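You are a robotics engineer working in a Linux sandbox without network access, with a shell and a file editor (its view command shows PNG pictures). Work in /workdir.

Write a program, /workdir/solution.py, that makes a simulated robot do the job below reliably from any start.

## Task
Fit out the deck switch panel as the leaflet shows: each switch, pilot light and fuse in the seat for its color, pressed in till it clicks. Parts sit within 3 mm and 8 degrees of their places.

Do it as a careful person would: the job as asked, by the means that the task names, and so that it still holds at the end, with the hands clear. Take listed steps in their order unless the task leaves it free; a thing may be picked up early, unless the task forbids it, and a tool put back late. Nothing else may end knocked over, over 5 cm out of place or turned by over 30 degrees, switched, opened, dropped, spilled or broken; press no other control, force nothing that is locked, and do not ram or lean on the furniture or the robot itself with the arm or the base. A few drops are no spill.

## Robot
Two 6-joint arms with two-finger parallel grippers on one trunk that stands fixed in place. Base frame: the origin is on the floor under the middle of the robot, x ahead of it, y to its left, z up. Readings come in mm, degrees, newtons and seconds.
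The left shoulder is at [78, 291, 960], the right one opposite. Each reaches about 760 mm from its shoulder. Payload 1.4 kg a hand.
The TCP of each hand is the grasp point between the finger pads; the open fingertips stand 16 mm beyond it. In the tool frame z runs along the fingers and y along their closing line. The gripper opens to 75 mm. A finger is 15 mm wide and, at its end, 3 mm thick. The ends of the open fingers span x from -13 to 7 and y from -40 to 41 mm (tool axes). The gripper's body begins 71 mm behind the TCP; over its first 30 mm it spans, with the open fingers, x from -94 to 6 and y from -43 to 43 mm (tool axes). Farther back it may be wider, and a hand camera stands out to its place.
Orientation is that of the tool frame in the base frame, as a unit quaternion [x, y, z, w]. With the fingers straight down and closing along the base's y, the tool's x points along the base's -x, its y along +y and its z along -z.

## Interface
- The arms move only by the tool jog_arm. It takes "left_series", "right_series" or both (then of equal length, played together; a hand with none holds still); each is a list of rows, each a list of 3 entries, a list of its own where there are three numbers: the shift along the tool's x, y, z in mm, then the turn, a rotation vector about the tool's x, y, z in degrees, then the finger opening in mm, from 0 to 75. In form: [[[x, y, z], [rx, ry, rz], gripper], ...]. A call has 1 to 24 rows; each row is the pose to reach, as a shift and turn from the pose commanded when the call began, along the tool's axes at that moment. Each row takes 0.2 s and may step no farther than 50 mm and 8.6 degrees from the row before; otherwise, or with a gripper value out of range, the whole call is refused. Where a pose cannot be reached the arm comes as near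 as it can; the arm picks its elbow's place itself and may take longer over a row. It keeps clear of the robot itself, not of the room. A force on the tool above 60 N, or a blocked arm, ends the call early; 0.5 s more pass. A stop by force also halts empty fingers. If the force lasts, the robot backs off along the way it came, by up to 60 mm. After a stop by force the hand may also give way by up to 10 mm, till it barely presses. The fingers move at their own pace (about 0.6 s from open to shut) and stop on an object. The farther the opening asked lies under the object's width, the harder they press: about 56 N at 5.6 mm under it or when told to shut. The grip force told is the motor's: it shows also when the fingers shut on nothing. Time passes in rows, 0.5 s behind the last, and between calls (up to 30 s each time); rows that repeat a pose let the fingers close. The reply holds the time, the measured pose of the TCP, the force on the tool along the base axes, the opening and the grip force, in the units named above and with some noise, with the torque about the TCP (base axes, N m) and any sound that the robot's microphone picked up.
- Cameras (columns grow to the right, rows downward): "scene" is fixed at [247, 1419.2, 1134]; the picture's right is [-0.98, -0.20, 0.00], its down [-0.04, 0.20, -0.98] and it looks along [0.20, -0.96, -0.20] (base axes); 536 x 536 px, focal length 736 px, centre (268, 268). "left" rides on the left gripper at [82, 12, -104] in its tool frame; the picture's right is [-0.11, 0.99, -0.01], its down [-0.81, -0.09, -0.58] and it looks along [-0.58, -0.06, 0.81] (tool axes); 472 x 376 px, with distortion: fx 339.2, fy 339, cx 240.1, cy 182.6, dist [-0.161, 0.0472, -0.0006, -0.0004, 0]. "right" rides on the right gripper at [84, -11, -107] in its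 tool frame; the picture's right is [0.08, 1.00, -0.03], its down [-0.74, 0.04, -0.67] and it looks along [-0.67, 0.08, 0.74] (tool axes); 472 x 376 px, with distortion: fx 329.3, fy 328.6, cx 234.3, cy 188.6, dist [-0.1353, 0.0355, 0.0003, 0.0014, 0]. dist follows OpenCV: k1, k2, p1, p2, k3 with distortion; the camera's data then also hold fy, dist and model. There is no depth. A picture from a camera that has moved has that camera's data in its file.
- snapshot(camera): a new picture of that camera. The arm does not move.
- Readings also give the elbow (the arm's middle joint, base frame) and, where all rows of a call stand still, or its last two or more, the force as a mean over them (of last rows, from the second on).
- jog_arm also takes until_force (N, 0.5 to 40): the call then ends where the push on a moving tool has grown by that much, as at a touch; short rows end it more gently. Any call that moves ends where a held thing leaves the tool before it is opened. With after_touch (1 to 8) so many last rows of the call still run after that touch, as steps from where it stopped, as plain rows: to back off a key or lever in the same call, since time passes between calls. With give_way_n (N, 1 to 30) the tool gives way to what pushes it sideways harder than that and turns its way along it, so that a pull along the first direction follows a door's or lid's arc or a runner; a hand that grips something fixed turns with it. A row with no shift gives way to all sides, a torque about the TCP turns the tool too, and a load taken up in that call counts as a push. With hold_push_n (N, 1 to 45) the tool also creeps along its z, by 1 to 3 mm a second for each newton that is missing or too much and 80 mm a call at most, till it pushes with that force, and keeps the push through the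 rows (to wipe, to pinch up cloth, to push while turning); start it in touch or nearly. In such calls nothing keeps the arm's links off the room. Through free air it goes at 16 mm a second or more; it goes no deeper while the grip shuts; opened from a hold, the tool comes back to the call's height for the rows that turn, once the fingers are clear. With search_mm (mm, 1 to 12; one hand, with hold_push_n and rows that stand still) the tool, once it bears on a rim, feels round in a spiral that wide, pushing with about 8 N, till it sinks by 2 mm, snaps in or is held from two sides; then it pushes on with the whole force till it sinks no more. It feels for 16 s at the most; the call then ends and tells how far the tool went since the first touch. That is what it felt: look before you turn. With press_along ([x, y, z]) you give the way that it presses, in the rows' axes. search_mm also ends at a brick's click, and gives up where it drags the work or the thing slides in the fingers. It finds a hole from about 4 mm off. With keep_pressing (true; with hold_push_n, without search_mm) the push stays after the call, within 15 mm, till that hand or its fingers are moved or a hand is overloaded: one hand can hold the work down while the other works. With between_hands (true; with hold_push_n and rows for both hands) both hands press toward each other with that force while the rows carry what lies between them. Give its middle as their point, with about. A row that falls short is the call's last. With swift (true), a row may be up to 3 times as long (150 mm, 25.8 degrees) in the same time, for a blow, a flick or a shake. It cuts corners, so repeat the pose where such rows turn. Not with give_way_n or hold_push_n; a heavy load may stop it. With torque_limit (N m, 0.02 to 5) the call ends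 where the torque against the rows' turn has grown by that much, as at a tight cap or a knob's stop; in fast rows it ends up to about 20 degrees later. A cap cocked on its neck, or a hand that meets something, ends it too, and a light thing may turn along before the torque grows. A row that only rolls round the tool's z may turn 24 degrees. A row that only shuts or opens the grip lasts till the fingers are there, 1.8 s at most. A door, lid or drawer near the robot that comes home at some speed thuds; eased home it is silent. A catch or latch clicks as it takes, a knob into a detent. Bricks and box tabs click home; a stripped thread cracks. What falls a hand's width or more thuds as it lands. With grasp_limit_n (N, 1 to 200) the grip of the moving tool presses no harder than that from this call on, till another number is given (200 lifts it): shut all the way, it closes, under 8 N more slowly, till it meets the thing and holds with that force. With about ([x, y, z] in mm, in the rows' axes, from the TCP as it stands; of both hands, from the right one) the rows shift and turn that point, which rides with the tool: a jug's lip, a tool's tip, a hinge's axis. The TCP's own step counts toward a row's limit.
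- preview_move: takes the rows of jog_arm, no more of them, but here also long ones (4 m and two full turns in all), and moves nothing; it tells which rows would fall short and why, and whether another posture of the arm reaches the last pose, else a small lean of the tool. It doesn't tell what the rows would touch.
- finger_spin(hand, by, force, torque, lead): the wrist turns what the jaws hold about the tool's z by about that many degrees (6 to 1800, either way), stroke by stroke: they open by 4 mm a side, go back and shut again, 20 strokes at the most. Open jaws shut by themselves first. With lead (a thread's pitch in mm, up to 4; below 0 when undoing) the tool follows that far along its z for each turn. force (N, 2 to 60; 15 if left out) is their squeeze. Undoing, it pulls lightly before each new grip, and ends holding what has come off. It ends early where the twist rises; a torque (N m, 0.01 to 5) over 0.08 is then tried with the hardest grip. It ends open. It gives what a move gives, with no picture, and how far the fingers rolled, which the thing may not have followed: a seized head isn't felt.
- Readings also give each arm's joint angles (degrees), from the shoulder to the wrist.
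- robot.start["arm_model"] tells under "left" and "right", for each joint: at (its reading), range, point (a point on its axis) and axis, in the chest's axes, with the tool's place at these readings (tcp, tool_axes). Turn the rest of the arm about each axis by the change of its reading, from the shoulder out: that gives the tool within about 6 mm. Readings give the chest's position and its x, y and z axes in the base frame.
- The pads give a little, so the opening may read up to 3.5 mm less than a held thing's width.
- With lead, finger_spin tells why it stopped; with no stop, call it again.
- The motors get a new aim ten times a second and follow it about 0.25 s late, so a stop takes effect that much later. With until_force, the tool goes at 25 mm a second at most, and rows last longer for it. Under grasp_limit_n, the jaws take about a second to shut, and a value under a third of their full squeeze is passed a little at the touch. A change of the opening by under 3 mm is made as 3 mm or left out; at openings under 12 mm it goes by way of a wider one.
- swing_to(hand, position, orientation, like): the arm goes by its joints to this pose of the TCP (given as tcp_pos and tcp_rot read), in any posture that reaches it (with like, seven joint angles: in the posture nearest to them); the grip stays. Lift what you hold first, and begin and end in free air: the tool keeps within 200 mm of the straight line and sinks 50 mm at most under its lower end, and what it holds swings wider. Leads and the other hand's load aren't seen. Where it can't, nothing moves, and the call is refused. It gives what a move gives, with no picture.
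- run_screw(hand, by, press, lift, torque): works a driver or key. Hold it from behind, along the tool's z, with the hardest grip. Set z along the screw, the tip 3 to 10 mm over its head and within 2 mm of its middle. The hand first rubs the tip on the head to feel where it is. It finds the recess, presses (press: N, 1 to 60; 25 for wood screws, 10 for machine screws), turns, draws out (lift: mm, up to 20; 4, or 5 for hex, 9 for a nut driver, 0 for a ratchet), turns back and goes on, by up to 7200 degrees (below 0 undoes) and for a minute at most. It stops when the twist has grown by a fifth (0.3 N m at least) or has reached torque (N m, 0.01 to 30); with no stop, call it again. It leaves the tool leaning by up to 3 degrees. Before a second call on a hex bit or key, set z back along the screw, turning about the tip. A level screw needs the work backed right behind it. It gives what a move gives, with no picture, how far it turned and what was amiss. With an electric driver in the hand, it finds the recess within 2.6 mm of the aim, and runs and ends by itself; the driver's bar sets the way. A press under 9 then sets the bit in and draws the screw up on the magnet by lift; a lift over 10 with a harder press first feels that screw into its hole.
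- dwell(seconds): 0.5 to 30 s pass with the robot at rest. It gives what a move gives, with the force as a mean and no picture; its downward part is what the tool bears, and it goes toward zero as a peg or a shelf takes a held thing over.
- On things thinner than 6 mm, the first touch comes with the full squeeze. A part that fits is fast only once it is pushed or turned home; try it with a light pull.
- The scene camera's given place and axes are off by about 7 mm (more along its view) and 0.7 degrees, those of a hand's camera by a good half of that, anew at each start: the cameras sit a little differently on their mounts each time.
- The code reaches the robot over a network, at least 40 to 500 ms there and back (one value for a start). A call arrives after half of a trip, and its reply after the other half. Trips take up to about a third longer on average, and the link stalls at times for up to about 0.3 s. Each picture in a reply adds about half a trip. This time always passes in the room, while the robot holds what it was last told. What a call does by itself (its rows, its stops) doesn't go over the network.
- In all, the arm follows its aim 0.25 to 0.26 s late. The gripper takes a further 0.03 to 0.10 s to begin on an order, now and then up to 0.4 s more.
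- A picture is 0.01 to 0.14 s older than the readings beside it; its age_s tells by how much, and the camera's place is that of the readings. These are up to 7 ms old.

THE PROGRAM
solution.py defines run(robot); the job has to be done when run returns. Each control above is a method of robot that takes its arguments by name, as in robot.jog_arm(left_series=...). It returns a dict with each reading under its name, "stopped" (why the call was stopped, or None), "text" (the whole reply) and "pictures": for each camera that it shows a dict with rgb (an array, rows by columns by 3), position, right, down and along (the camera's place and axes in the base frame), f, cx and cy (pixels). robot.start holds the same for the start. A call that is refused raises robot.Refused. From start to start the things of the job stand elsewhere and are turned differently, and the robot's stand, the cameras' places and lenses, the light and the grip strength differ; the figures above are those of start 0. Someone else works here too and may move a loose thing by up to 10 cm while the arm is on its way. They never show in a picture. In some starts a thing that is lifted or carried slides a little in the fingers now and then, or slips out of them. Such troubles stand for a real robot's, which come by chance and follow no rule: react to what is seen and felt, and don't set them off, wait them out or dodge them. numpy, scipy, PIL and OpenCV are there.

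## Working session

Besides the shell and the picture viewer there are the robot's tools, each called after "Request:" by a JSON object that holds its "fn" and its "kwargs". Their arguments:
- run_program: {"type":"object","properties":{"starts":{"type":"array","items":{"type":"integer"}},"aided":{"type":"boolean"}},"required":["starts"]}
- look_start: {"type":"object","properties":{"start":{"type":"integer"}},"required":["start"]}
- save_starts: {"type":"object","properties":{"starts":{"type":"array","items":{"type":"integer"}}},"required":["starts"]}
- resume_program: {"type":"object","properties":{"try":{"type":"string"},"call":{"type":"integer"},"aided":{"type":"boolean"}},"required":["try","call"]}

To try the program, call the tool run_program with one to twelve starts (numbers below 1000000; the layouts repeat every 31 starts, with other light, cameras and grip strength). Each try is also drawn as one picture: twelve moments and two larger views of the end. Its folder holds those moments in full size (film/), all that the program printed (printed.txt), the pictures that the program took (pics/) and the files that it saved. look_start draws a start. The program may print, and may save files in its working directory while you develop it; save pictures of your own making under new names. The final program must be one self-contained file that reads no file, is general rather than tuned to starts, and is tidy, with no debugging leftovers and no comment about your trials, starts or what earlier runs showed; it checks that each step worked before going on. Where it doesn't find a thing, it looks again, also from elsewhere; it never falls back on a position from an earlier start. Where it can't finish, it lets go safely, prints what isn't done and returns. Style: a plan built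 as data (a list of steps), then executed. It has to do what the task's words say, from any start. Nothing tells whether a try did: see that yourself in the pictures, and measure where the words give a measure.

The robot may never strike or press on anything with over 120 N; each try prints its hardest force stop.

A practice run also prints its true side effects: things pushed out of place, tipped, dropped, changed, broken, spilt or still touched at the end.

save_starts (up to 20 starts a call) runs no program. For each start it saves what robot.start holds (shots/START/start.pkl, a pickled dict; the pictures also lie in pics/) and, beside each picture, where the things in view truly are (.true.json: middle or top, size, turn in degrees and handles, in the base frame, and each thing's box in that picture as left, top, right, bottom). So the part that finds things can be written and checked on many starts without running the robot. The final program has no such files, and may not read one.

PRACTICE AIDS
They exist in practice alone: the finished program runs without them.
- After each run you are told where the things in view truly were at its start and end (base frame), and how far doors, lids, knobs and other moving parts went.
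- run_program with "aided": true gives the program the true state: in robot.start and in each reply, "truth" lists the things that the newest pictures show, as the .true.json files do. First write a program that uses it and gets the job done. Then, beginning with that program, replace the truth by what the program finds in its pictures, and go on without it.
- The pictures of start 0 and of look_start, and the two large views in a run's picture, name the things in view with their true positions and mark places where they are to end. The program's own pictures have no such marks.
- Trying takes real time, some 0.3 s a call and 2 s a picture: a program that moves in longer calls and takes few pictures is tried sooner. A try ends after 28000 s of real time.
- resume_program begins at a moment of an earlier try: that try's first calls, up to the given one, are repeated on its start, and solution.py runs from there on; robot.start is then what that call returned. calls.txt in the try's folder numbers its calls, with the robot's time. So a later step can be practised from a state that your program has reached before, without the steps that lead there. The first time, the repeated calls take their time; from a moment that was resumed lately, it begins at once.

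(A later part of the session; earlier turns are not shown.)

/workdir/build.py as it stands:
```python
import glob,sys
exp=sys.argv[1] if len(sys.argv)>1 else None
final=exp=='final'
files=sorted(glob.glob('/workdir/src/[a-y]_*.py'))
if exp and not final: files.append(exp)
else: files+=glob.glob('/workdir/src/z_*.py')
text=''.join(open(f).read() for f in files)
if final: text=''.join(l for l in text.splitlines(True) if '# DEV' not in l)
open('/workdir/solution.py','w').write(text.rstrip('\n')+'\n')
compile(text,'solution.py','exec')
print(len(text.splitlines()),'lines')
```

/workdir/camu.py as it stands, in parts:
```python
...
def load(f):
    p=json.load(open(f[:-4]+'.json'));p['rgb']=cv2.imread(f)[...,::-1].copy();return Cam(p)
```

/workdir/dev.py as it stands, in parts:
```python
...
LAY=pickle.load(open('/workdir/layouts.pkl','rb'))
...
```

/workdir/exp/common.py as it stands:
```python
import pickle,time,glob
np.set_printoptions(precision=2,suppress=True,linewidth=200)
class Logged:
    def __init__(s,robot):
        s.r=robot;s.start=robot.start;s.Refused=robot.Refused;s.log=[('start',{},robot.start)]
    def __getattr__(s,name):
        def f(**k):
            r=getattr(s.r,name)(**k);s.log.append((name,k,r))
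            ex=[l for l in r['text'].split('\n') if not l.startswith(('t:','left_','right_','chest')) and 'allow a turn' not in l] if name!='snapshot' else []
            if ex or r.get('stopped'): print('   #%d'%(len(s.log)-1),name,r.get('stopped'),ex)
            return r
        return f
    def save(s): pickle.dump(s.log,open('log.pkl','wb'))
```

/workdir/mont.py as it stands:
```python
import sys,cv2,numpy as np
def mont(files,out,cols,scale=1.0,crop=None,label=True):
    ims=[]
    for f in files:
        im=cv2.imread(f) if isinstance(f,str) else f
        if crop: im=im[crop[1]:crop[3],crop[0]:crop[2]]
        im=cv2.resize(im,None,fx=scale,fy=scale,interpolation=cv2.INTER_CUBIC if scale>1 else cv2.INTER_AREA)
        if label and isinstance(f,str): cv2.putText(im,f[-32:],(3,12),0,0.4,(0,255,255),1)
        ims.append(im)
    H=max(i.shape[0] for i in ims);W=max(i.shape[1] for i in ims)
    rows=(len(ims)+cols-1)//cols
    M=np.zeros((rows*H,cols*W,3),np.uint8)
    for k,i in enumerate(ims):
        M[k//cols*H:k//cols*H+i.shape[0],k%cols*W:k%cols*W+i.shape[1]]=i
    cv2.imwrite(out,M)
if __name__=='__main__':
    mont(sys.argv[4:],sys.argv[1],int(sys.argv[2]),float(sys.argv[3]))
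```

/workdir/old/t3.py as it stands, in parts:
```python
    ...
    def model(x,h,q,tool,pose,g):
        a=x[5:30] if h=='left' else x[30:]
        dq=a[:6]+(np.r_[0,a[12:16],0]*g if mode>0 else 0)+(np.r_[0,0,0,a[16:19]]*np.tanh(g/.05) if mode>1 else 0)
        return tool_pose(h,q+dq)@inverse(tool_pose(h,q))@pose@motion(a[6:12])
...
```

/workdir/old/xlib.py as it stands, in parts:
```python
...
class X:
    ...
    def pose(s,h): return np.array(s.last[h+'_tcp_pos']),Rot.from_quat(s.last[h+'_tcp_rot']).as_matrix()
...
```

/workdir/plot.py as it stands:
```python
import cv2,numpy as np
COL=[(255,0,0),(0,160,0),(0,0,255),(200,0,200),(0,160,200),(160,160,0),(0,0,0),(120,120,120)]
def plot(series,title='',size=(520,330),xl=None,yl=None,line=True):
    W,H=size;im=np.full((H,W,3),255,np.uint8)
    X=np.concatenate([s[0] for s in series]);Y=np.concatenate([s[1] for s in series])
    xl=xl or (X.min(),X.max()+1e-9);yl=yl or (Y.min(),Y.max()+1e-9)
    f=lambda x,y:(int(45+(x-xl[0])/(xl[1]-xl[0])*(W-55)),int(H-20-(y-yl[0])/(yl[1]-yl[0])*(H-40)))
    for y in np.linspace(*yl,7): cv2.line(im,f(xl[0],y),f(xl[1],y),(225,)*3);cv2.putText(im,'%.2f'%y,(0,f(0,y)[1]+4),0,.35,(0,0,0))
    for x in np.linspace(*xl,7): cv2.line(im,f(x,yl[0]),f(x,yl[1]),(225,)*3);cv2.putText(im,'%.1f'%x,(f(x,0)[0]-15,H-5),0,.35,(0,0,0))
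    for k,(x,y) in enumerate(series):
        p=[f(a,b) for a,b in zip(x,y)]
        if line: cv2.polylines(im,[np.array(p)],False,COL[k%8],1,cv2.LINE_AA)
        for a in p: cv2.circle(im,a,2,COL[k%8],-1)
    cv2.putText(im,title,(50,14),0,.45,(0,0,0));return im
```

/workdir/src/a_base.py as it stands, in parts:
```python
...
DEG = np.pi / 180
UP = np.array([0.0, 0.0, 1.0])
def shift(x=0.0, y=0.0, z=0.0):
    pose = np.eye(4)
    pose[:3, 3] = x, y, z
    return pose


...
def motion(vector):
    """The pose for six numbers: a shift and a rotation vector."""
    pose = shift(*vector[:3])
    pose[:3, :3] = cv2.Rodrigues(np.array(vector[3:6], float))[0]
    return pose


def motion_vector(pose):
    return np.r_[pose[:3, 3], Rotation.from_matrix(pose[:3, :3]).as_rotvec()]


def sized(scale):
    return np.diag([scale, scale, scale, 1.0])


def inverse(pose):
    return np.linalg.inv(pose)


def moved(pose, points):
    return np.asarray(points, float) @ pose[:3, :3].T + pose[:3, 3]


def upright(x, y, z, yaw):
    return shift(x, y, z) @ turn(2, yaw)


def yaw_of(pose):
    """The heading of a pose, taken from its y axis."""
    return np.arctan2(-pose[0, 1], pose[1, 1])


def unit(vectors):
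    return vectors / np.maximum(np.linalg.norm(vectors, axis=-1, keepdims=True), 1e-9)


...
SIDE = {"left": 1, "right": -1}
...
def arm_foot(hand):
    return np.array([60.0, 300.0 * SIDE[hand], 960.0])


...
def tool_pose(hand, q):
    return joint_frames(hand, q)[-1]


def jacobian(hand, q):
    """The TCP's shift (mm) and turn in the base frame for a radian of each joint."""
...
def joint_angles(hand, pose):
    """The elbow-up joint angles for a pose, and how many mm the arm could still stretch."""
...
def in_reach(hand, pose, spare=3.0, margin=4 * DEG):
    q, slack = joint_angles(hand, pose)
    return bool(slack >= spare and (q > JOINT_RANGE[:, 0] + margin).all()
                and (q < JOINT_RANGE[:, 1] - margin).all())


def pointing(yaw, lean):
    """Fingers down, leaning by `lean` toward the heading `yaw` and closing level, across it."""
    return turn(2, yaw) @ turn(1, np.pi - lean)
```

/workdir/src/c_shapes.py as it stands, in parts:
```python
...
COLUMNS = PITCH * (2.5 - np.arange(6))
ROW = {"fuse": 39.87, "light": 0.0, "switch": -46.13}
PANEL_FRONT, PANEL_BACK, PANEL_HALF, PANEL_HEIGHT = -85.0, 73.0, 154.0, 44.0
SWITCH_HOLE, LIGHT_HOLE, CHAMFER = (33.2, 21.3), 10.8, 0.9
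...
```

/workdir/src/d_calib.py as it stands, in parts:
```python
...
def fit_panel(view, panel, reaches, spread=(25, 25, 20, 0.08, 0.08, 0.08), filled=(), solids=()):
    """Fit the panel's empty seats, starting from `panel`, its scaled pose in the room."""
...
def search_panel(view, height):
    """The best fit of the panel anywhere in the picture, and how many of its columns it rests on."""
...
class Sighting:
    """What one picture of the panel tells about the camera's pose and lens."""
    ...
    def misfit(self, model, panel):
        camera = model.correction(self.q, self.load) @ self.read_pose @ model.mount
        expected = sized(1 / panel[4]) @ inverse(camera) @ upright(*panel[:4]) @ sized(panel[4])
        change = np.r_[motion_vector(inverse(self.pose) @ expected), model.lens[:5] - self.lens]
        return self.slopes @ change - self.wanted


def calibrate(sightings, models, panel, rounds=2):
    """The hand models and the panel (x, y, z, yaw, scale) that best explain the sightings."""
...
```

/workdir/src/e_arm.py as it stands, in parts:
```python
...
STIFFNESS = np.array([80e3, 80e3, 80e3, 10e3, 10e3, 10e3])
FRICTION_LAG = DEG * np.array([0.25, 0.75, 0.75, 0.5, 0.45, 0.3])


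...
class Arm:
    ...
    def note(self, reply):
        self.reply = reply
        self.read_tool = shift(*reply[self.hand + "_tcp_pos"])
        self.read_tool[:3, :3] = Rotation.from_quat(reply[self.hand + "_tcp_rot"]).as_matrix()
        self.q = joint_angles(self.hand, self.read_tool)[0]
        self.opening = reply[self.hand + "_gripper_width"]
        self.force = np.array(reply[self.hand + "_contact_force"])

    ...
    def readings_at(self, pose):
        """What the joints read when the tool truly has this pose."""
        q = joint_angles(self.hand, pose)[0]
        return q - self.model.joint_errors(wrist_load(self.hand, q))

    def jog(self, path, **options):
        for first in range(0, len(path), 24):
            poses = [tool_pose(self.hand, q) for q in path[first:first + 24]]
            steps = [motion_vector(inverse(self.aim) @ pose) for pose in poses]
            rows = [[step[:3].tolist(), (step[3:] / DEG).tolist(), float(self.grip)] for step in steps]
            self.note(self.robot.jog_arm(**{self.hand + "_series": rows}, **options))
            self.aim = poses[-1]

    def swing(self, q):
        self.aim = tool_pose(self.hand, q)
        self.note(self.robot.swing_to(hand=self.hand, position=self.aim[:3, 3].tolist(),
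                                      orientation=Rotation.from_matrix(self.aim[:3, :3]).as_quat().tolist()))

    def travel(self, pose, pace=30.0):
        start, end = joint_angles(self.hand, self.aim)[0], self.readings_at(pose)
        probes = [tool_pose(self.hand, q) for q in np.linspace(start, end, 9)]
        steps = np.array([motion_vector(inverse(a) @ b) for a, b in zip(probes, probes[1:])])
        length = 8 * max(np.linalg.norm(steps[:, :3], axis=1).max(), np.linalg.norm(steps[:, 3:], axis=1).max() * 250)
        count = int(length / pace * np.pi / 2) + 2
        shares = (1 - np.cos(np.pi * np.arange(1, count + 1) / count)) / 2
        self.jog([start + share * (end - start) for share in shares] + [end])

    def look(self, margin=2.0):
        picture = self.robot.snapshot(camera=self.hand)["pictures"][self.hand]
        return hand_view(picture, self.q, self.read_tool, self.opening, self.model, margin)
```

View /workdir/v/a.png

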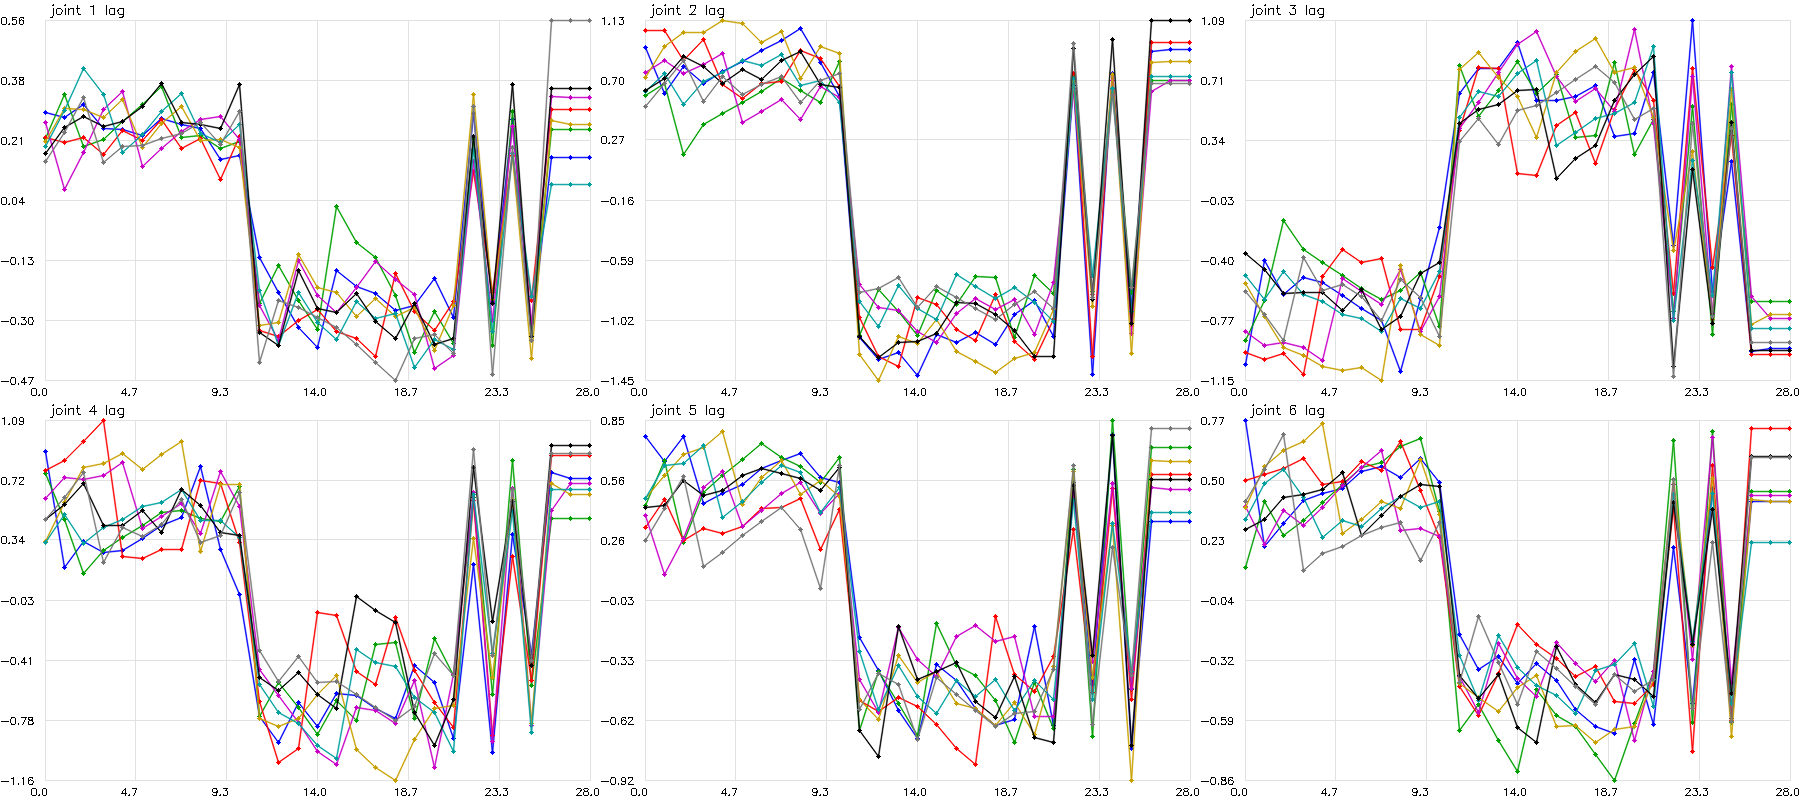

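```bash
cd /workdir && cat > t10.py <<'E'
exec(open('dev.py').read())
def minlean(h,p,yaws,spare=4):
    for l in range(0,66,2):
        for y in yaws:
            T=shift(*p)@pointing(y,l*DEG)@shift(1.5,0,-10)
            if in_reach(h,T,spare): return l
    return 99
for i in range(31):
    L=LAY[i];sc=.944*L['sc'];P=upright(*L['panel'][:2],L['zt']+41*sc,L['panel'][2]*DEG)@sized(sc);o='%2d (%3d %3d %2d) '%(i,*L['panel'])
    for kind,hh in(('fuse',19),('light',7),('switch',8)):
        for c in range(6):
            p=moved(P,[ROW[kind],COLUMNS[c],hh]);y0=L['panel'][2]*DEG
            r={}
            for h in SIDE:
                d=p-arm_foot(h);r[h]=minlean(h,p,[np.arctan2(d[1],d[0])] if kind=='light' else [y0])
            o+=('%2d/%2d '%(r['left'],r['right'])).replace('99','--')
        o+='| '
    o+=' '.join('%2d'%x for x in sorted(minlean('right',[*f,L['zt']+33],[L['a']*DEG]) for f in L['F']))
    print(o)
E
python t10.py
```

```text
 0 (548 156  6) 10/-- 12/-- 16/-- 20/58 26/48 32/40 |  0/--  2/58  6/48 10/40 14/34 20/28 |  0/--  0/--  0/48  0/36  4/26 12/18 |  0  0  0  8 10 10
 1 (554 100 -2) 16/-- 18/-- 20/60 24/48 28/38 34/32 |  6/56  8/46 10/40 14/32 18/26 24/20 |  0/--  0/56  0/42  4/30 10/20 16/12 |  0  0  2 12 12 12
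 2 (552 196  4) 10/-- 12/-- 14/-- 16/-- 20/58 24/48 |  2/--  2/--  4/56  8/48 10/40 16/34 |  0/--  0/--  0/--  0/50  0/38  6/30 |  0  0  2 12 12 14
 3 (544  46 -2) 16/-- 20/60 24/46 30/36 36/28 46/22 |  6/46 10/38 14/30 18/22 24/16 30/12 |  0/56  0/38  2/26  8/16 16/ 6 24/ 0 |  0  0  0  2  4  8
 4 (588  26 -6) 28/-- 32/-- 36/54 40/44 48/34 56/28 | 18/54 22/44 24/36 28/28 34/22 40/16 |  8/-- 10/48 14/34 20/22 26/14 34/ 6 |  0  0  4  6 12 20
 5 (540  58  0) 14/-- 16/56 20/44 26/36 32/28 40/24 |  4/44  8/36 12/30 16/24 20/18 26/14 |  0/52  0/38  2/26  6/18 14/10 22/ 4 |  0  0  4  4  8 16
 6 (556  90  0) 14/-- 18/-- 20/56 24/46 30/38 38/30 |  6/54  8/46 12/38 16/32 20/26 26/20 |  0/--  0/50  2/38  6/26 12/18 18/12 |  0  0  0 10 10 12
 7 (552  58 -6) 18/-- 20/-- 24/50 28/40 32/30 38/24 | 10/50 12/40 14/32 18/26 22/20 26/14 |  0/--  0/48  4/32  8/22 14/12 20/ 4 |  0  0  0  0  0  0
 8 (560 116  4) 12/-- 16/-- 20/62 24/50 30/42 36/36 |  4/60  6/50 10/42 14/36 20/30 24/26 |  0/--  0/54  0/42  4/32 10/24 18/16 | 22 22 24 34 34 36
 9 (548 106  6) 10/-- 12/-- 18/56 22/46 30/38 38/32 |  0/54  4/46  8/38 12/32 18/26 24/22 |  0/62  0/46  0/36  2/26 10/18 18/12 |  0  0  0 10 10 12
10 (598 -94 -6) 42/50 48/42 54/34 64/30 --/24 --/22 | 32/36 36/30 40/24 46/20 52/16 62/12 | 22/32 28/24 34/16 42/10 52/ 6 --/ 2 |  0  0  0  0  0  0
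11 (546  88  0) 12/-- 16/-- 18/54 22/42 28/34 36/28 |  4/52  6/44 10/36 14/28 18/22 24/18 |  0/--  0/48  0/34  4/24 10/16 16/ 8 | 10 14 22 22 26 36
12 (566 124  8) 14/-- 16/-- 20/-- 26/54 34/46 44/40 |  2/64  6/54 10/46 16/38 22/32 28/28 |  0/--  0/54  0/42  6/32 14/24 24/18 | 12 16 22 26 28 36
13 (576 134  4) 16/-- 20/-- 22/-- 26/60 32/50 40/42 |  8/-- 10/58 12/48 16/42 22/36 26/30 |  0/--  0/--  2/50  6/38 12/28 20/22 |  4  4  8 16 16 20
14 (534 110  4)  8/-- 10/-- 14/56 20/44 26/36 34/30 |  0/54  0/46  4/38 10/30 16/24 22/18 |  0/--  0/48  0/34  0/24  6/16 14/ 8 |  2  4  8 14 18 22
15 (584  18 -4) 28/-- 30/60 34/48 40/40 46/32 56/28 | 18/48 20/40 24/34 28/28 34/22 40/18 |  8/54 12/42 16/30 20/22 28/14 36/ 8 |  0  0  0  2  6 14
16 (578   4 -6) 28/-- 32/60 36/46 42/38 48/30 58/24 | 18/48 20/38 24/32 30/24 34/18 40/14 |  8/56 10/40 14/26 20/16 28/ 8 36/ 2 |  0  0  0  8 10 10
17 (554  74  0) 16/-- 18/64 22/52 26/42 32/34 38/28 |  6/50 10/42 12/34 16/28 22/24 26/18 |  0/60  0/44  2/34  8/24 14/16 20/10 |  0  2 10 10 14 20
18 (590  30 -4) 28/-- 30/-- 34/54 40/44 46/36 56/30 | 18/52 20/44 24/36 28/30 34/24 40/20 |  8/62 12/46 16/34 20/24 26/16 34/10 |  0  0  0  4  6  6
19 (594  26 -4) 28/-- 32/-- 36/54 42/44 48/36 56/30 | 20/52 22/44 26/36 30/30 34/24 40/20 | 10/62 12/46 16/34 22/24 28/16 36/10 |  0  0  6  8 12 18
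20 (558 110  4) 14/-- 16/-- 20/60 24/50 30/42 38/36 |  4/58  6/48 10/42 14/34 20/30 26/24 |  0/--  0/52  0/40  6/30 12/22 20/16 |  0  0  4 12 14 18
21 (554  28 -6) 22/-- 24/60 28/46 32/36 38/26 46/20 | 12/46 14/38 18/30 22/22 26/16 32/10 |  0/58  4/40  8/26 12/16 18/ 6 26/ 0 |  0  0  2 12 12 14
22 (510  90  0)  4/--  8/60 10/46 16/36 22/26 28/20 |  0/46  0/38  2/30  6/22 12/16 18/10 |  0/60  0/42  0/28  0/16  2/ 8  8/ 0 |  8  8 12 20 20 24
23 (590  36 -4) 28/-- 30/-- 34/54 38/44 46/36 54/30 | 18/54 20/44 24/38 28/30 32/24 38/20 |  8/64 10/48 14/36 20/26 26/18 34/10 |  0  0  0  2  2  6
24 (546 122  4) 10/-- 12/-- 16/62 20/50 28/40 36/34 |  0/60  2/50  6/42 12/34 16/28 22/22 |  0/--  0/54  0/40  0/28  6/20 14/12 | 22 22 24 36 36 38
25 (594  60 -6) 28/-- 30/-- 32/64 36/50 42/40 50/32 | 18/62 20/50 22/42 26/34 30/28 36/22 |  8/-- 10/60 12/44 16/30 22/20 28/12 |  0  0  0  2  4  4
26 (572  64 -2) 22/-- 24/-- 28/56 32/44 38/36 46/30 | 12/54 14/46 18/38 22/30 26/24 32/20 |  2/--  4/50  8/36 12/26 18/18 26/10 |  0  0  6 10 14 20
27 (574  88 -2) 20/-- 22/-- 26/62 30/50 34/40 40/34 | 12/58 14/50 16/42 20/34 24/28 28/22 |  0/--  2/56  6/42 10/32 16/22 22/14 |  0  0  0  0  0  4
28 (562   8 -8) 26/-- 28/58 32/44 36/34 44/26 52/18 | 14/46 18/36 20/28 26/22 30/14 36/ 8 |  4/58  6/38 10/24 16/12 22/ 4 30/ 0 |  2  6 14 16 20 26
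29 (560 132  4) 14/-- 16/-- 18/-- 24/56 30/46 38/38 |  4/--  6/54  8/46 14/38 18/32 24/26 |  0/--  0/62  0/46  2/34  8/24 16/18 |  4  6  6 18 20 20
30 (542 104  2) 10/-- 12/-- 16/56 22/44 26/36 34/30 |  0/54  4/46  8/38 12/30 16/24 22/20 |  0/--  0/50  0/36  2/26  8/16 14/10 |  4  6  6 16 18 18
```

```bash
cd /workdir && python - <<'E'
import re
s=open('src/c_shapes.py').read().replace('154.0, 44.0','154.0, 41.0');open('src/c_shapes.py','w').write(s)
s=open('src/e_arm.py').read()
s=s.replace('''FRICTION_LAG = DEG * np.array([0.25, 0.75, 0.75, 0.5, 0.45, 0.3])
''','''FRICTION_LAG = DEG * np.array([0.26, 0.9, 0.65, 0.6, 0.5, 0.43])
LAG_SCATTER = DEG * np.array([0.07, 0.17, 0.2, 0.22, 0.15, 0.15])
DROOP = DEG * np.array([0.0, 0.15, 0.05, 0.05, 0.0, 0.0])
JOINT_SETS = [np.array(chosen) for chosen in itertools.product((True, False), repeat=6)][:-1]
''')
s=s.replace('''        self.jog([start + share * (end - start) for share in shares] + [end])
''','''        self.jog([start + share * (end - start) for share in shares] + [end])

    def lead(self, change):
        """How far the command must run ahead of joints that are to move by `change`."""
        return FRICTION_LAG * np.clip(change / LAG_SCATTER, -1, 1) - DROOP

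    def glide(self, pose, pace=4.0):
        """Go to a pose along a straight line."""
        start = self.tool
        step = motion_vector(inverse(start) @ pose)
        count = int(max(np.linalg.norm(step[:3]), 100 * np.linalg.norm(step[3:])) / pace) + 1
        path = [self.readings_at(start @ motion(step * share)) for share in np.linspace(0, 1, count + 1)]
        lead = self.lead(path[-1] - path[0])
        self.jog([q + lead for q in path])

    def home_in(self, pose, point, slack, along=UP, tries=14):
        """Nudge the fewest joints till `point` of the tool is where `pose` puts it.

        `slack` is what may remain: mm across `along`, mm along it, and degrees."""
        weights = np.eye(6) / (slack[2] * DEG)
        weights[:3, :3] = np.eye(3) / slack[0] + np.outer(along, along) * (1 / slack[1] - 1 / slack[0])
        urge = np.zeros(6)
        for _ in range(tries):
            tool = self.tool
            miss = weights @ np.r_[moved(pose, point) - moved(tool, point), motion_vector(pose @ inverse(tool))[3:]]
            self.tries = _  # DEV
            if miss @ miss < 1:
                return True
            slopes = jacobian(self.hand, self.q)
            slopes[:3] += np.cross(slopes[3:].T, tool[:3, :3] @ point).T
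            slopes = weights @ slopes

            def outcome(chosen):
                change = np.zeros(6)
                change[chosen] = np.linalg.lstsq(slopes[:, chosen], miss, rcond=None)[0]
                return ((miss - slopes @ change) ** 2).sum() + 0.2 * ((slopes * LAG_SCATTER)[:, chosen] ** 2).sum(), change

            change = min(map(outcome, JOINT_SETS), key=lambda result: result[0])[1]
            before = self.q
            goal = before + change + np.sign(change) * (0.9 * FRICTION_LAG + urge * LAG_SCATTER) - DROOP
            self.jog([goal - np.sign(change) * np.minimum(np.abs(change), 2 * LAG_SCATTER), goal])
            urge = np.where((self.q - before) * change < 0.3 * change**2, urge + 0.7, 0)
        return False
''')
s=s.replace('''        start, end = joint_angles(self.hand, self.aim)[0], self.readings_at(pose)
''','''        start, end = joint_angles(self.hand, self.aim)[0], self.readings_at(pose)
        end = end + self.lead(end - self.q)
''')
open('src/e_arm.py','w').write(s)
E
cat > exp/cal.py <<'E'
PARK={h:shift(280,400*SIDE[h],950)@pointing(0,0) for h in SIDE}
def tour(hand,panel,count=12):
    P=upright(*panel[:4]);C=[]
    for x,y,z,yaw,lean in itertools.product((-140,-90,-40,10),(-140,-70,0,70,140),(55,90),range(-75,76,25),(0,15,30,45)):
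        T=P@shift(x,y,z)@pointing(yaw*DEG,lean*DEG)
        v=unit(moved(inverse(T),P[:3,3])-[82,0,-104])
        if v@[-.45,0,.893]>.96 and in_reach(hand,T,10,8*DEG): C.append(T)
    Q=np.array([joint_angles(hand,T)[0] for T in C]);Q=(Q-Q.mean(0))/Q.std(0)
    ch=[np.linalg.norm(Q,axis=1).argmin()]
    while len(ch)<count: ch.append(np.linalg.norm(Q[:,None]-Q[ch],axis=2).min(1).argmax())
    return [C[i] for i in ch]
def calibrate_all(arms):
    panel=None;sg=[]
    def add(a,v,f,r=2):
        nonlocal panel
        sg.append(Sighting(a.hand,v,f));m,panel=calibrate(sg,{h:x.model for h,x in arms.items()},panel,r)
        for h in m: arms[h].model=m[h]
    for a in arms.values(): a.swing(a.readings_at(PARK[a.hand]))
    for h,a in arms.items():
        c=np.array([555,90.]) if panel is None else panel[:2]
        for i in range(5):
            a.travel(shift(c[0]-(70 if h=='left' else 95)+10*i,c[1]-(0 if h=='left' else 50),900)@pointing((0 if h=='left' else 15)*DEG,15*DEG))
            v=a.look(5);f,n=search_panel(v,782 if panel is None else panel[2]);print('search',n)
            if f is not None: P=v.pose@f.pose;c=P[:2,3]
            if n==6: break
        if panel is None: panel=np.r_[P[:3,3],yaw_of(P),np.linalg.norm(P[:3,0])]
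        add(a,v,f)
        for i,T in enumerate(tour(h,panel)):
            a.travel(T);v=a.look(5 if i<3 else 3);P=upright(*panel[:4])@sized(panel[4])
            f=max((fit_panel(v,P@shift(x,y),(14,10,6,4,2,2)) for x,y in ([(0,0)] if i>3 else itertools.product((-12,0,12),repeat=2))),key=lambda f:f.matched-.5*f.seen)
            if f.share<.75 or f.matched<80: print('bad view',i,f.share,f.seen);continue
            add(a,v,f,2 if i<11 else 4)
        a.travel(shift(400,150*SIDE[h],900)@pointing(0,0));a.travel(PARK[h])
    print('panel',panel,'chi',np.percentile([np.linalg.norm(x.misfit(arms[x.hand].model,panel)) for x in sg],[50,100]))
    return panel
E
cat exp/common.py exp/cal.py > exp/2.py; cat >> exp/2.py <<'E'
def run(robot):
    robot=Logged(robot)
    try:
        arms={h:Arm(robot,h) for h in SIDE};panel=calibrate_all(arms);P=upright(*panel[:4])
        rng=np.random.default_rng(0)
        for h,a in arms.items():
            N=[]
            for i in range(6):
                T=P@shift(0,SIDE[h]*rng.uniform(70,120),50)@pointing(0,rng.uniform(32,42)*DEG)
                a.travel(shift(z=25)@T);a.glide(T);e=a.tool[:3,3]-T[:3,3]
                ok=a.home_in(T,np.array([0,0,25.]),(.3,1.5,1.),unit(jacobian(h,a.q)[:3,1]));print(e,ok,a.tries,a.tool[:3,3]-T[:3,3])
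            a.travel(shift(400,150*SIDE[h],900)@pointing(0,0));a.travel(PARK[h])
        pickle.dump((panel,{h:(a.model.values,a.aim) for h,a in arms.items()},robot.start['truth']),open('state.pkl','wb'))
        print('calls',len(robot.log)-1)
    finally:
        robot.save()
E
python build.py exp/2.py
```

```text
706 lines
```

Request:
{"fn": "run_program", "kwargs": {"starts": [5], "aided": true}}

```text
start 5: the program ran to its end; ended at 336 s after 207 calls; force stops 0; side effects: none; picture: runs/008_start5/film.png
truly, at the start (base frame, mm): rocker switch middle [335.0, 312.0, 760.0], turned 57.0 degrees; pilot light middle [423.0, -326.0, 762.0], turned -153.0 degrees; fuse middle [539.0, -176.0, 766.0], turned -60.0 degrees; rocker switch middle [353.0, 151.0, 760.0], turned 80.0 degrees; pilot light middle [387.0, -264.0, 762.0], turned 177.0 degrees; fuse middle [611.0, -299.0, 766.0], turned 120.0 degrees; rocker switch middle [497.0, 363.0, 760.0], turned -115.0 degrees; pilot light middle [432.0, -238.0, 762.0], turned 0.0 degrees; fuse middle [530.0, -264.0, 766.0], turned -60.0 degrees; rocker switch middle [584.0, 391.0, 760.0], turned -68.0 degrees; pilot light middle [504.0, -361.0, 762.0], turned -34.0 degrees; fuse middle [566.0, -325.0, 766.0], turned 120.0 degrees; pilot light middle [468.0, -299.0, 762.0], turned -17.0 degrees; fuse middle [494.0, -202.0, 766.0], turned 120.0 degrees; rocker switch middle [596.0, 468.0, 760.0], turned -117.0 degrees; pilot light middle [458.0, -387.0, 762.0], turned -22.0 degrees
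truly, at the end (base frame, mm): rocker switch middle [335.0, 312.0, 760.0], turned 57.0 degrees; pilot light middle [423.0, -326.0, 762.0], turned -153.0 degrees; fuse middle [539.0, -176.0, 766.0], turned -60.0 degrees; rocker switch middle [353.0, 151.0, 760.0], turned 80.0 degrees; pilot light middle [387.0, -264.0, 762.0], turned 177.0 degrees; fuse middle [611.0, -299.0, 766.0], turned 120.0 degrees; rocker switch middle [497.0, 363.0, 760.0], turned -115.0 degrees; pilot light middle [432.0, -238.0, 762.0], turned 0.0 degrees; fuse middle [530.0, -264.0, 766.0], turned -60.0 degrees; rocker switch middle [584.0, 391.0, 760.0], turned -68.0 degrees; pilot light middle [504.0, -361.0, 762.0], turned -34.0 degrees; fuse middle [566.0, -325.0, 766.0], turned 120.0 degrees; rocker switch middle [606.0, 305.0, 760.0], turned -95.0 degrees; pilot light middle [468.0, -299.0, 762.0], turned -17.0 degrees; fuse middle [494.0, -202.0, 766.0], turned 120.0 degrees; rocker switch middle [596.0, 468.0, 760.0], turned -117.0 degrees
search 6
search 6
panel [549.25  73.59 785.95   0.03   0.95] chi [4.22 6.15]
[-0.65  0.43 -0.97] True 4 [-0.23  0.21 -0.97]
[-1.24  0.27 -1.34] True 13 [-0.02  0.17  0.01]
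[-1.23 -2.   -1.49] False 13 [-0.37 -0.82 -0.55]
[-0.29  0.56 -0.58] True 5 [-0.05 -0.01  0.72]
[-1.17  0.85 -0.78] True 3 [-0.31 -0.02 -0.65]
[-0.55  0.38 -0.32] True 4 [ 0.09 -0.17  0.96]
[-0.38 -0.89 -0.16] False 13 [-0.09  0.24  0.  ]
[ 0.02  0.67 -0.09] False 13 [0.92 0.16 0.01]
[-0.68 -1.94 -2.38] True 5 [-0.06  0.17  0.04]
[ 0.24 -1.27 -0.9 ] True 12 [-0.11  0.02  0.56]
[ 0.83 -1.6  -0.31] False 13 [0.32 0.01 0.19]
[-0.64  0.66  0.06] True 11 [-0.32  0.16 -0.67]
calls 207
```

```bash
cd /workdir && cat >> dev.py <<'E'
def trace(run,log='log.pkl',aim=None):
    L=pickle.load(open(f'/workdir/runs/{run}/{log}','rb'));aim=dict(aim or {});out=[]
    for i,(n,k,r) in enumerate(L):
        if n=='swing_to':
            T=shift(*k['position']);T[:3,:3]=Rotation.from_quat(k['orientation']).as_matrix();aim[k['hand']]=T
        if n=='jog_arm':
            h='left' if 'left_series' in k else 'right';row=k[h+'_series'][-1];aim[h]=aim[h]@motion(np.r_[row[0],np.radians(row[1])])
            T=shift(*r[h+'_tcp_pos']);T[:3,:3]=Rotation.from_quat(r[h+'_tcp_rot']).as_matrix()
            out.append((i,h,len(k[h+'_series']),joint_angles(h,aim[h])[0],joint_angles(h,T)[0],T,r))
    return out
E
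cat > t11.py <<'E'
exec(open('dev.py').read())
T=trace('008_start5')
for a,b in zip(T,T[1:]):
    if b[2]==2 and 88<b[0]<125: print(b[0],'lead',(b[3]-a[4])/DEG,'moved',(b[4]-a[4])/DEG,b[5][:3,3]-a[5][:3,3])
E
python t11.py
```

```text
89 lead [-0.51 -1.13 -0.05 -0.05  0.    0.58] moved [-0.27 -0.18 -0.1   0.26 -0.1   0.02] [0.6 2.  1.5]
90 lead [ 0.   -0.15 -0.05 -0.79  0.   -0.9 ] moved [ 0.08  0.08  0.06 -0.58 -0.07 -0.55] [ 1.2 -0.9  0.2]
91 lead [ 0.   -0.15 -0.05  0.77  0.82  0.91] moved [-0.06 -0.05  0.03  0.43  0.04  0.46] [-1.4  0.8 -0.8]
92 lead [ 0.   -0.15 -0.05 -0.82  0.   -0.99] moved [ 0.01  0.08 -0.25 -0.34  0.06 -0.55] [ 2.4 -0.3  1.6]
93 lead [ 0.   -0.15 -0.05  0.97  0.    0.48] moved [ 0.03  0.02  0.08  0.8  -0.03  0.25] [-3.3  0.5 -2.5]
94 lead [ 0.   -0.15 -0.05 -1.05  0.73  0.75] moved [ 0.01 -0.06  0.12 -0.42  0.12  0.3 ] [ 0.9 -0.3  0.8]
95 lead [ 0.   -0.15 -0.05 -0.79  0.62  0.  ] moved [-0.07 -0.03  0.09 -0.43  0.03 -0.12] [1.2 0.5 0.7]
96 lead [ 0.   -0.15 -0.05  0.62  0.    0.77] moved [ 0.02  0.01 -0.03  0.23 -0.05  0.31] [-0.7 -0.4 -0.4]
97 lead [ 0.   -0.15 -0.05 -0.05  0.   -0.7 ] moved [ 0.01  0.04 -0.08 -0.09 -0.1  -0.34] [ 0.6 -0.3  0.3]
98 lead [ 0.   -0.15 -0.05  0.61  0.   -0.86] moved [ 0.1   0.    0.06  0.22  0.   -0.49] [-1.3 -0.1 -0.9]
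99 lead [ 0.   -0.15 -0.05 -0.78  0.91  1.1 ] moved [ 0.    0.02 -0.03 -0.18  0.36  0.7 ] [1.  0.2 0.6]
100 lead [ 0.   -0.15 -0.05 -0.05  0.   -0.75] moved [ 0.01 -0.03  0.01  0.   -0.11 -0.57] [-0.1  0.1  0.1]
101 lead [ 0.   -0.15 -0.05 -0.05  0.65  0.89] moved [-0.09  0.02  0.02 -0.01  0.15  0.47] [ 0.2  0.9 -0.2]
102 lead [-0.   -0.15 -0.05 -0.05 -0.66  0.  ] moved [ 0.01 -0.02  0.01  0.01 -0.47  0.08] [-0.4 -1.5  0. ]
105 lead [-0.   -1.04 -0.05 -0.05 -0.    0.88] moved [-0.02 -0.15 -0.11  0.2  -0.2   0.42] [ 0.1 -0.8  1.5]
106 lead [-0.    0.79 -0.05 -0.7   0.   -0.92] moved [ 0.03  0.08 -0.02  0.02  0.1  -0.36] [-0.1  0.3 -0.6]
107 lead [-0.   -0.15 -0.05 -0.85  0.   -0.54] moved [-0.07 -0.01 -0.09 -0.09 -0.15 -0.15] [0.9 0.  0.8]
108 lead [-0.    0.74 -0.05  0.61  0.    0.54] moved [ 0.11  0.    0.17 -0.04  0.08  0.21] [-1.  -0.6 -0.9]
109 lead [-0.   -0.15 -0.05 -0.05  0.67  0.  ] moved [ 0.07 -0.01 -0.09  0.09  0.42  0.03] [0.3 0.5 0.5]
112 lead [-0.   -0.15 -0.05 -0.93  0.    0.92] moved [ 0.02 -0.06 -0.05 -0.43  0.01  0.46] [ 1.8 -1.2  1.9]
113 lead [-0.   -0.15 -0.05  0.7   0.    0.  ] moved [ 0.02 -0.02  0.08  0.3  -0.12 -0.02] [-1.5  0.  -1. ]
114 lead [-0.    0.75 -0.05 -0.84  0.   -1.12] moved [ 0.02  0.14 -0.   -0.22  0.07 -0.52] [ 0.5  0.3 -0.7]
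117 lead [ 0.   -0.15 -0.05 -0.73  0.    0.58] moved [ 0.11 -0.17  0.16 -0.38  0.01  0.32] [ 0.6 -1.4  1.2]
118 lead [ 0.    0.77 -0.05 -0.05  0.   -1.53] moved [ 0.08  0.13 -0.14  0.16  0.03 -1.  ] [-0.2  0.2 -0.6]
119 lead [ 0.   -0.15 -0.05 -0.05  0.79  0.8 ] moved [ 0.01 -0.15  0.18 -0.09  0.31  0.51] [-0.2  0.5  0.4]
120 lead [ 0.   -0.15 -0.05 -0.05  0.64  0.86] moved [ 0.02  0.07 -0.21  0.19  0.26  0.43] [0.4 0.1 0.3]
```

```bash
cd /workdir && cat > t11.py <<'E'
exec(open('dev.py').read())
T=trace('008_start5')
J=lambda t:np.array(t[6][t[1]+'_joint angles'])[[0,1,3,4,5,6]]
for a,b in zip(T,T[1:]):
    if b[2]==2 and 88<b[0]<110: print(b[0],'lead',b[3]/DEG-J(a),'moved',J(b)-J(a),b[5][:3,3]-a[5][:3,3],b[6]['left_tcp_rot'])
E=np.array([motion_vector(inverse(tool_pose(t[1],J(t)*DEG))@t[5]) for t in T if t[2]==2]);print(E[:,:3].std(0),E[:,3:].std(0)/DEG,E.mean(0))
print(T[50][6]['text'])
E
python t11.py
```

```text
89 lead [-0.49 -1.18  0.05 -0.18 -0.05  0.5 ] moved [-0.2 -0.2 -0.1  0.1 -0.1  0. ] [0.6 2.  1.5] [0.001, 0.927, -0.025, 0.375]
90 lead [-0.05 -0.18  0.05 -0.77 -0.05 -0.97] moved [ 0.   0.1  0.1 -0.4 -0.2 -0.6] [ 1.2 -0.9  0.2] [0.006, 0.925, -0.025, 0.378]
91 lead [ 0.03 -0.2   0.02  0.62  0.9   0.89] moved [0.  0.  0.  0.4 0.3 0.5] [-1.4  0.8 -0.8] [0.002, 0.927, -0.025, 0.375]
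92 lead [-0.03 -0.24  0.05 -0.93 -0.19 -1.05] moved [ 0.  -0.1  0.  -0.7 -0.2 -0.7] [ 2.4 -0.3  1.6] [0.006, 0.925, -0.024, 0.379]
93 lead [-0.02 -0.06 -0.2   1.21  0.07  0.56] moved [0.  0.1 0.  1.  0.  0.3] [-3.3  0.5 -2.5] [0.005, 0.928, -0.023, 0.372]
94 lead [ 0.01 -0.15 -0.11 -1.01  0.77  0.78] moved [ 0.   0.   0.  -0.3  0.2  0.3] [ 0.9 -0.3  0.8] [0.002, 0.927, -0.024, 0.375]
95 lead [ 0.03 -0.21  0.01 -0.86  0.58  0.04] moved [ 0.   0.   0.  -0.3  0.1  0. ] [1.2 0.5 0.7] [0.002, 0.926, -0.024, 0.378]
96 lead [-0.05 -0.24  0.1   0.42 -0.11  0.69] moved [ 0.   0.   0.1  0.  -0.2  0.2] [-0.7 -0.4 -0.4] [0.0, 0.926, -0.025, 0.376]
97 lead [-0.02 -0.23 -0.03 -0.03  0.04 -0.67] moved [ 0.   0.   0.  -0.2 -0.1 -0.3] [ 0.6 -0.3  0.3] [0.003, 0.926, -0.025, 0.377]
98 lead [-0.02 -0.18 -0.12  0.75  0.04 -0.87] moved [ 0.1  0.   0.   0.4  0.1 -0.5] [-1.3 -0.1 -0.9] [0.008, 0.927, -0.023, 0.375]
99 lead [-0.02 -0.18 -0.06 -0.83  0.85  1.1 ] moved [ 0.   0.   0.  -0.2  0.3  0.6] [1.  0.2 0.6] [0.001, 0.926, -0.023, 0.377]
100 lead [-0.02 -0.17 -0.09 -0.08 -0.   -0.65] moved [ 0.   0.   0.   0.  -0.1 -0.5] [-0.1  0.1  0.1] [0.006, 0.926, -0.022, 0.377]
101 lead [-0.01 -0.19 -0.08 -0.08  0.65  0.92] moved [-0.1  0.   0.   0.   0.2  0.6] [ 0.2  0.9 -0.2] [0.001, 0.926, -0.022, 0.377]
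102 lead [-0.01 -0.18 -0.06 -0.09 -0.72 -0.1 ] moved [ 0.   0.   0.   0.  -0.5 -0.1] [-0.4 -1.5  0. ] [0.002, 0.926, -0.026, 0.376]
105 lead [ 0.01 -1.05  0.02 -0.21  0.11  0.87] moved [ 0.  -0.1 -0.1  0.1  0.   0.4] [ 0.1 -0.8  1.5] [-0.003, 0.933, -0.027, 0.358]
106 lead [-0.01  0.72  0.01 -0.77 -0.09 -0.91] moved [ 0.   0.1  0.1 -0.1  0.  -0.4] [-0.1  0.3 -0.6] [0.0, 0.934, -0.025, 0.358]
107 lead [ 0.03 -0.23 -0.11 -0.79  0.01 -0.49] moved [ 0.  -0.1 -0.1 -0.2 -0.1 -0.2] [0.9 0.  0.8] [0.001, 0.933, -0.026, 0.359]
108 lead [-0.04  0.75 -0.11  0.78 -0.05  0.63] moved [0.1 0.1 0.1 0.1 0.  0.4] [-1.  -0.6 -0.9] [0.0, 0.933, -0.026, 0.358]
109 lead [-0.03 -0.24 -0.04 -0.02  0.7  -0.09] moved [ 0.  -0.1 -0.1  0.1  0.4 -0.1] [0.3 0.5 0.5] [-0.001, 0.933, -0.023, 0.359]
[0.38 0.31 0.23] [0.06 0.07 0.06] [-0.08 -0.01 -0.09  0.   -0.   -0.  ]
t: 175.8
left_tcp_pos: [552.3, 122.5, 843.7]
left_tcp_rot: [-0.004, 0.953, -0.028, 0.302]
left_contact_force: [-0.2, 0.1, 0.8]
left_moment: [0.03, -0.01, 0.0]
left_gripper_width: 75.0
left_finger_force: 0.1
left_joint angles: [21.2, 39.9, 0.0, 86.4, 19.5, 99.3, 18.8]
left_elbow: [237.1, 230.9, 1162.9]
right_tcp_pos: [270.3, -404.6, 954.8]
right_tcp_rot: [0.01, 1.0, -0.006, -0.017]
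right_contact_force: [1.7, -0.2, 0.1]
right_moment: [0.0, -0.01, 0.0]
right_gripper_width: 75.0
right_finger_force: 0.1
right_joint angles: [-21.8, 2.5, 0.0, 108.1, 70.9, 91.3, -20.6]
right_elbow: [88.8, -312.0, 1223.8]
left joints allow a turn about the tool's z of: [140.0, -100.0]
chest position: [0.1, 0.0, 959.9]
chest axes: [[1.0, 0.0, 0.0], [0.0, 1.0, 0.0], [0.0, 0.0, 1.0]]
```

```bash
cd /workdir && python - <<'E'
s=open('src/e_arm.py').read()
s=s.replace('''        self.read_tool = shift(*reply[self.hand + "_tcp_pos"])
        self.read_tool[:3, :3] = Rotation.from_quat(reply[self.hand + "_tcp_rot"]).as_matrix()
        self.q = joint_angles(self.hand, self.read_tool)[0]
''','''        told = shift(*reply[self.hand + "_tcp_pos"])
        told[:3, :3] = Rotation.from_quat(reply[self.hand + "_tcp_rot"]).as_matrix()
        q = DEG * np.delete(reply[self.hand + "_joint angles"], 2)
        trust = np.r_[[1 / 0.1] * 3, [1 / (0.06 * DEG)] * 3]
        slopes = np.vstack([trust[:, None] * jacobian(self.hand, q), np.eye(6) / (0.035 * DEG)])
        miss = np.r_[trust * gap(tool_pose(self.hand, q), told), np.zeros(6)]
        self.q = q + np.linalg.lstsq(slopes, miss, rcond=None)[0]
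        self.read_tool = tool_pose(self.hand, self.q)
''')
open('src/e_arm.py','w').write(s)
s=open('src/a_base.py').read()
s=s.replace('''def sized(scale):''','''def gap(start, end, point=(0.0, 0.0, 0.0)):
    """The shift of a point that rides with a pose, and the turn, from `start` to `end`, in the room's axes."""
    return np.r_[moved(end, point) - moved(start, point), motion_vector(end @ inverse(start))[3:]]


def sized(scale):''')
open('src/a_base.py','w').write(s)
E
cat exp/common.py > exp/1.py; cat >> exp/1.py <<'E'
def run(robot):
    robot=Logged(robot);D=[]
    try:
        for h,sg in (('left',1),('right',-1)):
            a=Arm(robot,h)
            for P,yaw,lean in (((560,sg*60,870),0,40),):
                T=shift(*P)@pointing(yaw*DEG,lean*DEG);q0=a.readings_at(T);a.swing(q0)
                cur=np.zeros(6);sgn=np.array([1,1,-1,1,1,1])
                for goal in np.r_[3,np.arange(3,-.1,-.2),np.arange(0,3.1,.2),np.arange(3,1.5,-.3),np.arange(1.5,3.1,.3)]:
                    g=goal*FRICTION_LAG*sgn;n=max(1,int(np.abs(g-cur).max()/DEG/.3))
                    a.jog([q0+x for x in np.linspace(cur,g,n+1)[1:]]);cur=g
                    D.append((h,P,goal,g/DEG,(a.q-q0)/DEG,a.force))
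            a.swing(a.readings_at(shift(300,380*sg,950)@pointing(0,0)))
    finally:
        robot.save();pickle.dump(D,open('D.pkl','wb'))
E
python build.py exp/1.py
```

```text
680 lines
```

Request:
{"fn": "run_program", "kwargs": {"starts": [5]}}

```text
start 5: the program ran to its end; ended at 77 s after 92 calls; force stops 0; side effects: none; picture: runs/009_start5/film.png
truly, at the start (base frame, mm): rocker switch middle [335.0, 312.0, 760.0], turned 57.0 degrees; pilot light middle [423.0, -326.0, 762.0], turned -153.0 degrees; fuse middle [539.0, -176.0, 766.0], turned -60.0 degrees; rocker switch middle [353.0, 151.0, 760.0], turned 80.0 degrees; pilot light middle [387.0, -264.0, 762.0], turned 177.0 degrees; fuse middle [611.0, -299.0, 766.0], turned 120.0 degrees; rocker switch middle [497.0, 363.0, 760.0], turned -115.0 degrees; pilot light middle [432.0, -238.0, 762.0], turned 0.0 degrees; fuse middle [530.0, -264.0, 766.0], turned -60.0 degrees; rocker switch middle [584.0, 391.0, 760.0], turned -68.0 degrees; pilot light middle [504.0, -361.0, 762.0], turned -34.0 degrees; fuse middle [566.0, -325.0, 766.0], turned 120.0 degrees; pilot light middle [468.0, -299.0, 762.0], turned -17.0 degrees; fuse middle [494.0, -202.0, 766.0], turned 120.0 degrees; rocker switch middle [596.0, 468.0, 760.0], turned -117.0 degrees; pilot light middle [458.0, -387.0, 762.0], turned -22.0 degrees
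truly, at the end (base frame, mm): rocker switch middle [335.0, 312.0, 760.0], turned 57.0 degrees; pilot light middle [423.0, -326.0, 762.0], turned -153.0 degrees; fuse middle [539.0, -176.0, 766.0], turned -60.0 degrees; rocker switch middle [353.0, 151.0, 760.0], turned 80.0 degrees; pilot light middle [387.0, -264.0, 762.0], turned 177.0 degrees; fuse middle [611.0, -299.0, 766.0], turned 120.0 degrees; rocker switch middle [497.0, 363.0, 760.0], turned -115.0 degrees; pilot light middle [432.0, -238.0, 762.0], turned 0.0 degrees; fuse middle [530.0, -264.0, 766.0], turned -60.0 degrees; rocker switch middle [584.0, 391.0, 760.0], turned -68.0 degrees; pilot light middle [504.0, -361.0, 762.0], turned -34.0 degrees; fuse middle [566.0, -325.0, 766.0], turned 120.0 degrees; rocker switch middle [606.0, 305.0, 760.0], turned -95.0 degrees; pilot light middle [468.0, -299.0, 762.0], turned -17.0 degrees; fuse middle [494.0, -202.0, 766.0], turned 120.0 degrees; rocker switch middle [596.0, 468.0, 760.0], turned -117.0 degrees
```

```bash
cd /workdir && cat > t9.py <<'E'
import pickle,numpy as np
from plot import plot;from mont import mont
S=[]
D=pickle.load(open(f'runs/009_start5/D.pkl','rb'));n=len(D)//2
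for i in (0,n): S.append((np.array([d[3] for d in D[i:i+n]]),np.array([d[4] for d in D[i:i+n]])))
mont([plot([(q[:,j],(g-q)[:,j]) for g,q in S],f'joint {j+1} lead vs angle',size=(560,360)) for j in range(6)],'v/a.png',3)
E
python t9.py
```

```text
(no output)
```

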